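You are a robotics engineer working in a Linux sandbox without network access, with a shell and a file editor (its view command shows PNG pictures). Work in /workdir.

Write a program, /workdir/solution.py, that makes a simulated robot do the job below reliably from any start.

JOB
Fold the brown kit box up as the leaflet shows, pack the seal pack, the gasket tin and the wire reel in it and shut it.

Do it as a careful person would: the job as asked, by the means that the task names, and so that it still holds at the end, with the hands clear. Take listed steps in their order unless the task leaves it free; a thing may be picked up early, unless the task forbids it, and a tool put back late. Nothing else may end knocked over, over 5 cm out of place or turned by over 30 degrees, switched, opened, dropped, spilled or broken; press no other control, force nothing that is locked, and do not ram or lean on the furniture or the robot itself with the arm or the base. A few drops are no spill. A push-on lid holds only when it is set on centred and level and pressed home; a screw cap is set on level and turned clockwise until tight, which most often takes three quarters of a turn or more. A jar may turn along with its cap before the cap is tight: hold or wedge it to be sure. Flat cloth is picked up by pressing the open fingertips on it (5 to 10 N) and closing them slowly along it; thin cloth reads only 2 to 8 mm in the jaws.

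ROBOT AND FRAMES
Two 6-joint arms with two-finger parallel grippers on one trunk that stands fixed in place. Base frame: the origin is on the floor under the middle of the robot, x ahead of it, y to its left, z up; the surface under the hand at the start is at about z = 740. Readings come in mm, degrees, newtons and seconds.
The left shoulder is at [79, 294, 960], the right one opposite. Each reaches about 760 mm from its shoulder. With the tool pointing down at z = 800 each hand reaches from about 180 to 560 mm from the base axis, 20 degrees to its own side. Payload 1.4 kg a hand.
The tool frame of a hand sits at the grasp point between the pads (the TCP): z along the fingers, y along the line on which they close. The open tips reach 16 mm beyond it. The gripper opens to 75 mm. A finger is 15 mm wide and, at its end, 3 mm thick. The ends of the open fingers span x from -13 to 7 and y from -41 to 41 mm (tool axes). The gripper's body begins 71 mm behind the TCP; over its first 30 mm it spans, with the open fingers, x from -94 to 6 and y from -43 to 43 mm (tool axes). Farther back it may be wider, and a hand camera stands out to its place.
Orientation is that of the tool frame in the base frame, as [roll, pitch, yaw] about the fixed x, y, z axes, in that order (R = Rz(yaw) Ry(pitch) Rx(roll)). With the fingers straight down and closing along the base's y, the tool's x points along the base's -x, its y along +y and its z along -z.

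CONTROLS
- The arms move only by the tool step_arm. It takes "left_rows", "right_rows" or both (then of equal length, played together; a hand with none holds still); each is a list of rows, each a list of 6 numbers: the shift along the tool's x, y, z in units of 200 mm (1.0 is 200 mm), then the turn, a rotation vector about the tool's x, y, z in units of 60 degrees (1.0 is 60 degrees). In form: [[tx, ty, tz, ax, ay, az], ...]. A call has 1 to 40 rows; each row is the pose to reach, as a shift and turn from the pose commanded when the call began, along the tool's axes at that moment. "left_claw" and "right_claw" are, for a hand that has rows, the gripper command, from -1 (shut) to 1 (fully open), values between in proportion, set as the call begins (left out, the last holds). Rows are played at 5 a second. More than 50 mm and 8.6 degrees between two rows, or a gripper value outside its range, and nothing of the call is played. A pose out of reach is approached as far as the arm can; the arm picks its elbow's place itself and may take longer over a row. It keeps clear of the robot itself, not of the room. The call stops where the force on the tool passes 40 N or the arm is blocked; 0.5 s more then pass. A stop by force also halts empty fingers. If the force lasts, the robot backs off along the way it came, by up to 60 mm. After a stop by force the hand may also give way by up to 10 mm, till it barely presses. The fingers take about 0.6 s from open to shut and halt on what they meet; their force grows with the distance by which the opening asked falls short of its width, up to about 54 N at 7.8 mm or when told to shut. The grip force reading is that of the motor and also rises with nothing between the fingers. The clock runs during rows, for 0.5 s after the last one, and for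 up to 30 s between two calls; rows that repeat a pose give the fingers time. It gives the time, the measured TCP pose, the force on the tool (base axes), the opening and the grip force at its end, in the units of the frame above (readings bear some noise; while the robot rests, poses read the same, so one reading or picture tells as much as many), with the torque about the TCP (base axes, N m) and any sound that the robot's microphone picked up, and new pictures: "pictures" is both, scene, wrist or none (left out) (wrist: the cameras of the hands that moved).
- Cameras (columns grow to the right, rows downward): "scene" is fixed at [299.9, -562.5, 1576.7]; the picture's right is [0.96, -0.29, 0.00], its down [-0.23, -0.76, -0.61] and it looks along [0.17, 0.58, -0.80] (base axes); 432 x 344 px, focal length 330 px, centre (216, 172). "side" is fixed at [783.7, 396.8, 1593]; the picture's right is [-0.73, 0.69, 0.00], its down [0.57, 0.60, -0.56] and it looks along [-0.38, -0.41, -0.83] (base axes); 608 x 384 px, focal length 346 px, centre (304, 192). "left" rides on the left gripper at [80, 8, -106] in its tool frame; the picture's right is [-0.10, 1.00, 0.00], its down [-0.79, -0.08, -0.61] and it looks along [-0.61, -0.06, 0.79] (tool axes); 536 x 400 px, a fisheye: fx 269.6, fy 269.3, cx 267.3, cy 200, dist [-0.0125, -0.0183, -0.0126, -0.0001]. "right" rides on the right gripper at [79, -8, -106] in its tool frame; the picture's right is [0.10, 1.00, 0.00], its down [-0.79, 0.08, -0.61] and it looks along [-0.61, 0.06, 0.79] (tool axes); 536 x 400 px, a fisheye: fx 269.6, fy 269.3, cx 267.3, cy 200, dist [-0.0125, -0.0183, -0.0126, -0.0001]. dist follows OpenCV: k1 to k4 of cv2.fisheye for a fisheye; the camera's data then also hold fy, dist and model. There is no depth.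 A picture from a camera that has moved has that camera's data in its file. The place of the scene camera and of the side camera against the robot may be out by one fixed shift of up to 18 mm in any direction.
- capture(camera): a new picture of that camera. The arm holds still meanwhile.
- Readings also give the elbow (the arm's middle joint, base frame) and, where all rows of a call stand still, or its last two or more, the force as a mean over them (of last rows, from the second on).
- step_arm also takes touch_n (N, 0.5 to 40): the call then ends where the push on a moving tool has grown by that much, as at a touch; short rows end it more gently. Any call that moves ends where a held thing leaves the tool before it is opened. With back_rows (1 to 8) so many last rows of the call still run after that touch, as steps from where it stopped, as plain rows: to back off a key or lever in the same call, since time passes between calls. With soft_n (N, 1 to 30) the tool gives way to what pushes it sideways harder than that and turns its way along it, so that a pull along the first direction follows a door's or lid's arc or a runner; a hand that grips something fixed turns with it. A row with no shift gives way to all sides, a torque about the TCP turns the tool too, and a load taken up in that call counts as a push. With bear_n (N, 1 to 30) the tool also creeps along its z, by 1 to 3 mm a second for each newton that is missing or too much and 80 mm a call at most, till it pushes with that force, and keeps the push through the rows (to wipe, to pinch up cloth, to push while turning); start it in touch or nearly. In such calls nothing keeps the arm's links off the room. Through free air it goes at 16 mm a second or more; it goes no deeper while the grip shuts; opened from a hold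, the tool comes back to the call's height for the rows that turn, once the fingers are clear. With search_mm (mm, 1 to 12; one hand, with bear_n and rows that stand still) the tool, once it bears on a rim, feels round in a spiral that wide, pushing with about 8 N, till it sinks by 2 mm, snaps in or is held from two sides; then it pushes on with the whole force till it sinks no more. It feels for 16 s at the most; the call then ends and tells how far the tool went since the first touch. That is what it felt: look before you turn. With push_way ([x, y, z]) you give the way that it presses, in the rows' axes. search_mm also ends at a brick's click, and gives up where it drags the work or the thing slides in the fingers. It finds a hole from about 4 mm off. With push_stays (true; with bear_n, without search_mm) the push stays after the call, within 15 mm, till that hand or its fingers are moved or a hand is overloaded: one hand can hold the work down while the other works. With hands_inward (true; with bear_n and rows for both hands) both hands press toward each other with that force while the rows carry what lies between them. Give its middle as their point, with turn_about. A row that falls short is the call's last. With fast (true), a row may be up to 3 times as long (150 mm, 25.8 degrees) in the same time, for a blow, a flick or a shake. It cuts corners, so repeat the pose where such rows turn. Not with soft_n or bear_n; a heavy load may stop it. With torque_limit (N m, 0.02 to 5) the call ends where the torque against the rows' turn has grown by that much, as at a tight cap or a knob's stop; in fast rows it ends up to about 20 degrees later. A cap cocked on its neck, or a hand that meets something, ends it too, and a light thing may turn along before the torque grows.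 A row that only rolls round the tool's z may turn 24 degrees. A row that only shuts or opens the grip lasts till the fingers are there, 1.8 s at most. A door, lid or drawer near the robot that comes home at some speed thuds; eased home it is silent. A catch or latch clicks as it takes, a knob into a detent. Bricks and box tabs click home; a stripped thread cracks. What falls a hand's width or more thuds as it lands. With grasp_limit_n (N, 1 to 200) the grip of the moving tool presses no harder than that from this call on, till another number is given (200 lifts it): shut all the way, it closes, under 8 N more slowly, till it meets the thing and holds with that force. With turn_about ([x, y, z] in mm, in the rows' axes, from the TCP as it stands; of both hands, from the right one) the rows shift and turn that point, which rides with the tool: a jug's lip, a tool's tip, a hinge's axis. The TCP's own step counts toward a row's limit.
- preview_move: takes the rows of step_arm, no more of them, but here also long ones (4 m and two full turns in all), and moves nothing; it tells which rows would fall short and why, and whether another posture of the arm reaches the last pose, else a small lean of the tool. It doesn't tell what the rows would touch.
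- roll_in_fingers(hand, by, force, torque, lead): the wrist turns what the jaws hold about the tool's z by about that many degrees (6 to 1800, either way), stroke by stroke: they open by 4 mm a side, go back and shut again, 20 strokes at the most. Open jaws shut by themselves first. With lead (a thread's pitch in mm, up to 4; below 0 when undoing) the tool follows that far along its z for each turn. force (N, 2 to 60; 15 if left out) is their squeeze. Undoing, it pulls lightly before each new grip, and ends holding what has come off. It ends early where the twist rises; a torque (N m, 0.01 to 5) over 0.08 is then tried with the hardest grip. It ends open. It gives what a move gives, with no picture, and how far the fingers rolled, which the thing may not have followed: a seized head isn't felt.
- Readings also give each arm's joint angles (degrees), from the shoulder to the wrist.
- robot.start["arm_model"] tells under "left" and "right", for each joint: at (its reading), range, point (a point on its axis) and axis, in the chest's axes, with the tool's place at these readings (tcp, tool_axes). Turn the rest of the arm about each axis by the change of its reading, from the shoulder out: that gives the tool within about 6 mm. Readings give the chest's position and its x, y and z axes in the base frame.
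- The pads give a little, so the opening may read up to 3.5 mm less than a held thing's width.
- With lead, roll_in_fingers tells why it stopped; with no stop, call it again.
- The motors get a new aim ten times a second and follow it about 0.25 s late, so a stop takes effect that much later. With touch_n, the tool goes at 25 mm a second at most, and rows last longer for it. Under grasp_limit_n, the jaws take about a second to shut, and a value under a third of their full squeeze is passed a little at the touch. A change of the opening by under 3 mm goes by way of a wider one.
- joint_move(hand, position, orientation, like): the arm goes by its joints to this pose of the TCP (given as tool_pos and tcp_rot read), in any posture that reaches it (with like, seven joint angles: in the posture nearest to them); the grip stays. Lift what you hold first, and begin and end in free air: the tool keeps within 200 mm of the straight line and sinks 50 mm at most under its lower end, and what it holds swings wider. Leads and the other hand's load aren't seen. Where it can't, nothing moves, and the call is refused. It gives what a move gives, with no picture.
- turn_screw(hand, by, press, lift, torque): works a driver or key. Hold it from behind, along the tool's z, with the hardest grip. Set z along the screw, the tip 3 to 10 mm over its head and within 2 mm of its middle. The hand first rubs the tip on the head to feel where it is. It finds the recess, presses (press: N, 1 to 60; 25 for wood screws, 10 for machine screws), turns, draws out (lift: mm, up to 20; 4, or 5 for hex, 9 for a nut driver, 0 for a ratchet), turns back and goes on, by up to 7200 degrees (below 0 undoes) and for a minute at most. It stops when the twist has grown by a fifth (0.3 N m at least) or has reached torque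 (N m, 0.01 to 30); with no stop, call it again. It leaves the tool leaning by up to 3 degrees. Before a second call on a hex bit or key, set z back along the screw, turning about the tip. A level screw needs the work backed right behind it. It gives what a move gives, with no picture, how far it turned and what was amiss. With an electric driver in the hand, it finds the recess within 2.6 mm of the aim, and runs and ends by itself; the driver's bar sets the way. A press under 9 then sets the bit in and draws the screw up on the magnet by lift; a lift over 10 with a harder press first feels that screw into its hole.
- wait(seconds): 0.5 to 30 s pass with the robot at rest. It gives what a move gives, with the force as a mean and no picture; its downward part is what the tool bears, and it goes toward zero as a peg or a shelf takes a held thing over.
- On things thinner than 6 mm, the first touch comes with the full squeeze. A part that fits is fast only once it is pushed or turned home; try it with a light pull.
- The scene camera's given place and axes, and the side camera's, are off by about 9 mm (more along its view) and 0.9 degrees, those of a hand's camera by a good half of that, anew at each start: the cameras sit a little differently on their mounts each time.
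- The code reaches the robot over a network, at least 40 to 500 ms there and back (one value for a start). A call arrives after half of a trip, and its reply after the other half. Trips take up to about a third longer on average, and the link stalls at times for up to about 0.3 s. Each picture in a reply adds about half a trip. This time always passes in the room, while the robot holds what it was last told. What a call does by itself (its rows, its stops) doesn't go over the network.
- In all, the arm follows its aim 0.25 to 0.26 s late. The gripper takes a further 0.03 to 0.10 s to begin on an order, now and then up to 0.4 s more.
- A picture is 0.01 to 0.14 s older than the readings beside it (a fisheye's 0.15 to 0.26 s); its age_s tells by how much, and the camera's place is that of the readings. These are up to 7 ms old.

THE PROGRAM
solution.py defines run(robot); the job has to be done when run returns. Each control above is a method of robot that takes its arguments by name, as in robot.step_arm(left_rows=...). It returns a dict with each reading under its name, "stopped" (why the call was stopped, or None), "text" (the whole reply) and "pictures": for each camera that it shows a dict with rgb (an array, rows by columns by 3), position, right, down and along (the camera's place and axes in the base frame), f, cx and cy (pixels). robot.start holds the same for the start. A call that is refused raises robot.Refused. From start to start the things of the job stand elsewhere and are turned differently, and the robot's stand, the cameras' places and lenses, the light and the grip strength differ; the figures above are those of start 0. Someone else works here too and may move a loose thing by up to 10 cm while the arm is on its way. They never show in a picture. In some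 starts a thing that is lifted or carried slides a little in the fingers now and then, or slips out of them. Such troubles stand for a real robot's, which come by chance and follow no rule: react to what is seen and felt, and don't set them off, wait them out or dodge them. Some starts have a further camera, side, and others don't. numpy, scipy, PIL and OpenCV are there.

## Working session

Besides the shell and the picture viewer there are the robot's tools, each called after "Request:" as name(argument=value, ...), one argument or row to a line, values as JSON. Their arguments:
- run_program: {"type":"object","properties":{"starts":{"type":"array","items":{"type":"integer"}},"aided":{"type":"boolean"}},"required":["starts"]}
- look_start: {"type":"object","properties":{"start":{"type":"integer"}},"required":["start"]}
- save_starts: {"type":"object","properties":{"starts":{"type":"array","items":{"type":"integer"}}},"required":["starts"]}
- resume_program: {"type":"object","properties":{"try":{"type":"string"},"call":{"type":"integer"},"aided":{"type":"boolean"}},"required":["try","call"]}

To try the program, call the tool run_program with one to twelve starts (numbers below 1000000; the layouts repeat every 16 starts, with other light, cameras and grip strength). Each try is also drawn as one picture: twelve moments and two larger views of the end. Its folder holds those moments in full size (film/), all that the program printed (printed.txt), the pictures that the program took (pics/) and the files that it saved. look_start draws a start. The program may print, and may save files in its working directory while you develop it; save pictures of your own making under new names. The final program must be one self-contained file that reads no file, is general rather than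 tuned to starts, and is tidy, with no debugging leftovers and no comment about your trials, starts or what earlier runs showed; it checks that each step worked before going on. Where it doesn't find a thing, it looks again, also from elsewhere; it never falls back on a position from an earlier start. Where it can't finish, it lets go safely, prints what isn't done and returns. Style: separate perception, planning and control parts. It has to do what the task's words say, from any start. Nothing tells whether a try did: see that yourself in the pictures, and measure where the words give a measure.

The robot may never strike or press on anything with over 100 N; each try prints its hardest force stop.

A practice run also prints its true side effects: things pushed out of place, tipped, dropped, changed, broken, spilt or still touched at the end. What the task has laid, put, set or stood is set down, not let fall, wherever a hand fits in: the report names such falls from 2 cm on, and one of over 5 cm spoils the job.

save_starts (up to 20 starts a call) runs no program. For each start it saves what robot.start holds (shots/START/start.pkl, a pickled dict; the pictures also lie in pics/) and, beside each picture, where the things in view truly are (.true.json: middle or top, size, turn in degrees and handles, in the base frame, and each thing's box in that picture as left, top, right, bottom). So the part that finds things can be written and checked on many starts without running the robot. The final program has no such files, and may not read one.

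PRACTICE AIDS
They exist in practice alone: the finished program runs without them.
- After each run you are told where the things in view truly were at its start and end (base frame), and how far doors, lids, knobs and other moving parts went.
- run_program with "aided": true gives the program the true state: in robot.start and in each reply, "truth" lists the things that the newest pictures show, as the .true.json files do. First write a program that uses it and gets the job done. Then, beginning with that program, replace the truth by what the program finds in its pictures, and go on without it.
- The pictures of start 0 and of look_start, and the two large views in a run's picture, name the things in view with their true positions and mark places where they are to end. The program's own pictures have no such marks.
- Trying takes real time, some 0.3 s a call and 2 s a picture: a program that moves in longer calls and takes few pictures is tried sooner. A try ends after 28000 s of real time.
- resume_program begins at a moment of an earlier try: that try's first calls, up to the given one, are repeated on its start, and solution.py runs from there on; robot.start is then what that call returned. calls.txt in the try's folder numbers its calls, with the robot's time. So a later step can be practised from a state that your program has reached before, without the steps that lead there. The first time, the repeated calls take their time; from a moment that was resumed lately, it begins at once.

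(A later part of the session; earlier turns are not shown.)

```bash
cd /workdir; grep -v "MISHAP\|anchor\|  #" runs/071_start12/dev.txt
```

```text
0.2 3 10 [(9, 9, [43, 6]), (12, 13, [57, 8]), (15, 15, [70, 10]), (18, 18, [83, 12]), (21, 20, [96, 14]), (24, 22, [107, 16]), (27, 26, [119, 17]), (30, 27, [128, 19]), (33, 'stopped in row 4 (right hand): the arm was blocked (hand on ')]
0.7 3 10 [(9, 10, [56, 9]), (12, 12, [73, 12]), (15, 15, [90, 15]), (18, 18, [106, 17]), (21, 21, [121, 20]), (24, 24, [137, 23]), (27, 26, [152, 26]), (30, 'stopped in row 5 (right hand): the arm was blocked (hand on ')]
1.2 3 10 [(9, 10, [58, 10]), (12, 14, [76, 13]), (15, 16, [94, 16]), (18, 18, [112, 19]), (21, 20, [128, 22]), (24, 24, [144, 25]), (27, 'stopped in row 5 (right hand): the arm was blocked; the comm')]
1.2 0 10 [(9, 9, [59, 10]), (12, 13, [77, 13]), (15, 16, [95, 16]), (18, 20, [112, 19]), (21, 20, [128, 22]), (24, 'stopped in row 2 (right hand): the arm was blocked; the comm')]
1.2 3 4 [(9, 9, [59, 10]), (12, 14, [77, 13]), (15, 14, [94, 16]), (18, 17, [112, 19]), (21, 20, [128, 22]), (24, 22, [145, 25]), (27, 'stopped in row 8 (right hand): the arm was blocked; the comm')]
1.2 3 25 [(9, 11, [58, 10]), (15, 17, [94, 16]), (21, 20, [129, 22]), (27, 'stopped in row 5 (right hand): the arm was blocked; the comm')]
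0.7 3 10 [(9, 11, [56, 9]), (18, 18, [106, 17]), (27, 26, [152, 26]), (36, 'stopped in row 7 (right hand): the arm was blocked (hand on ')]
```

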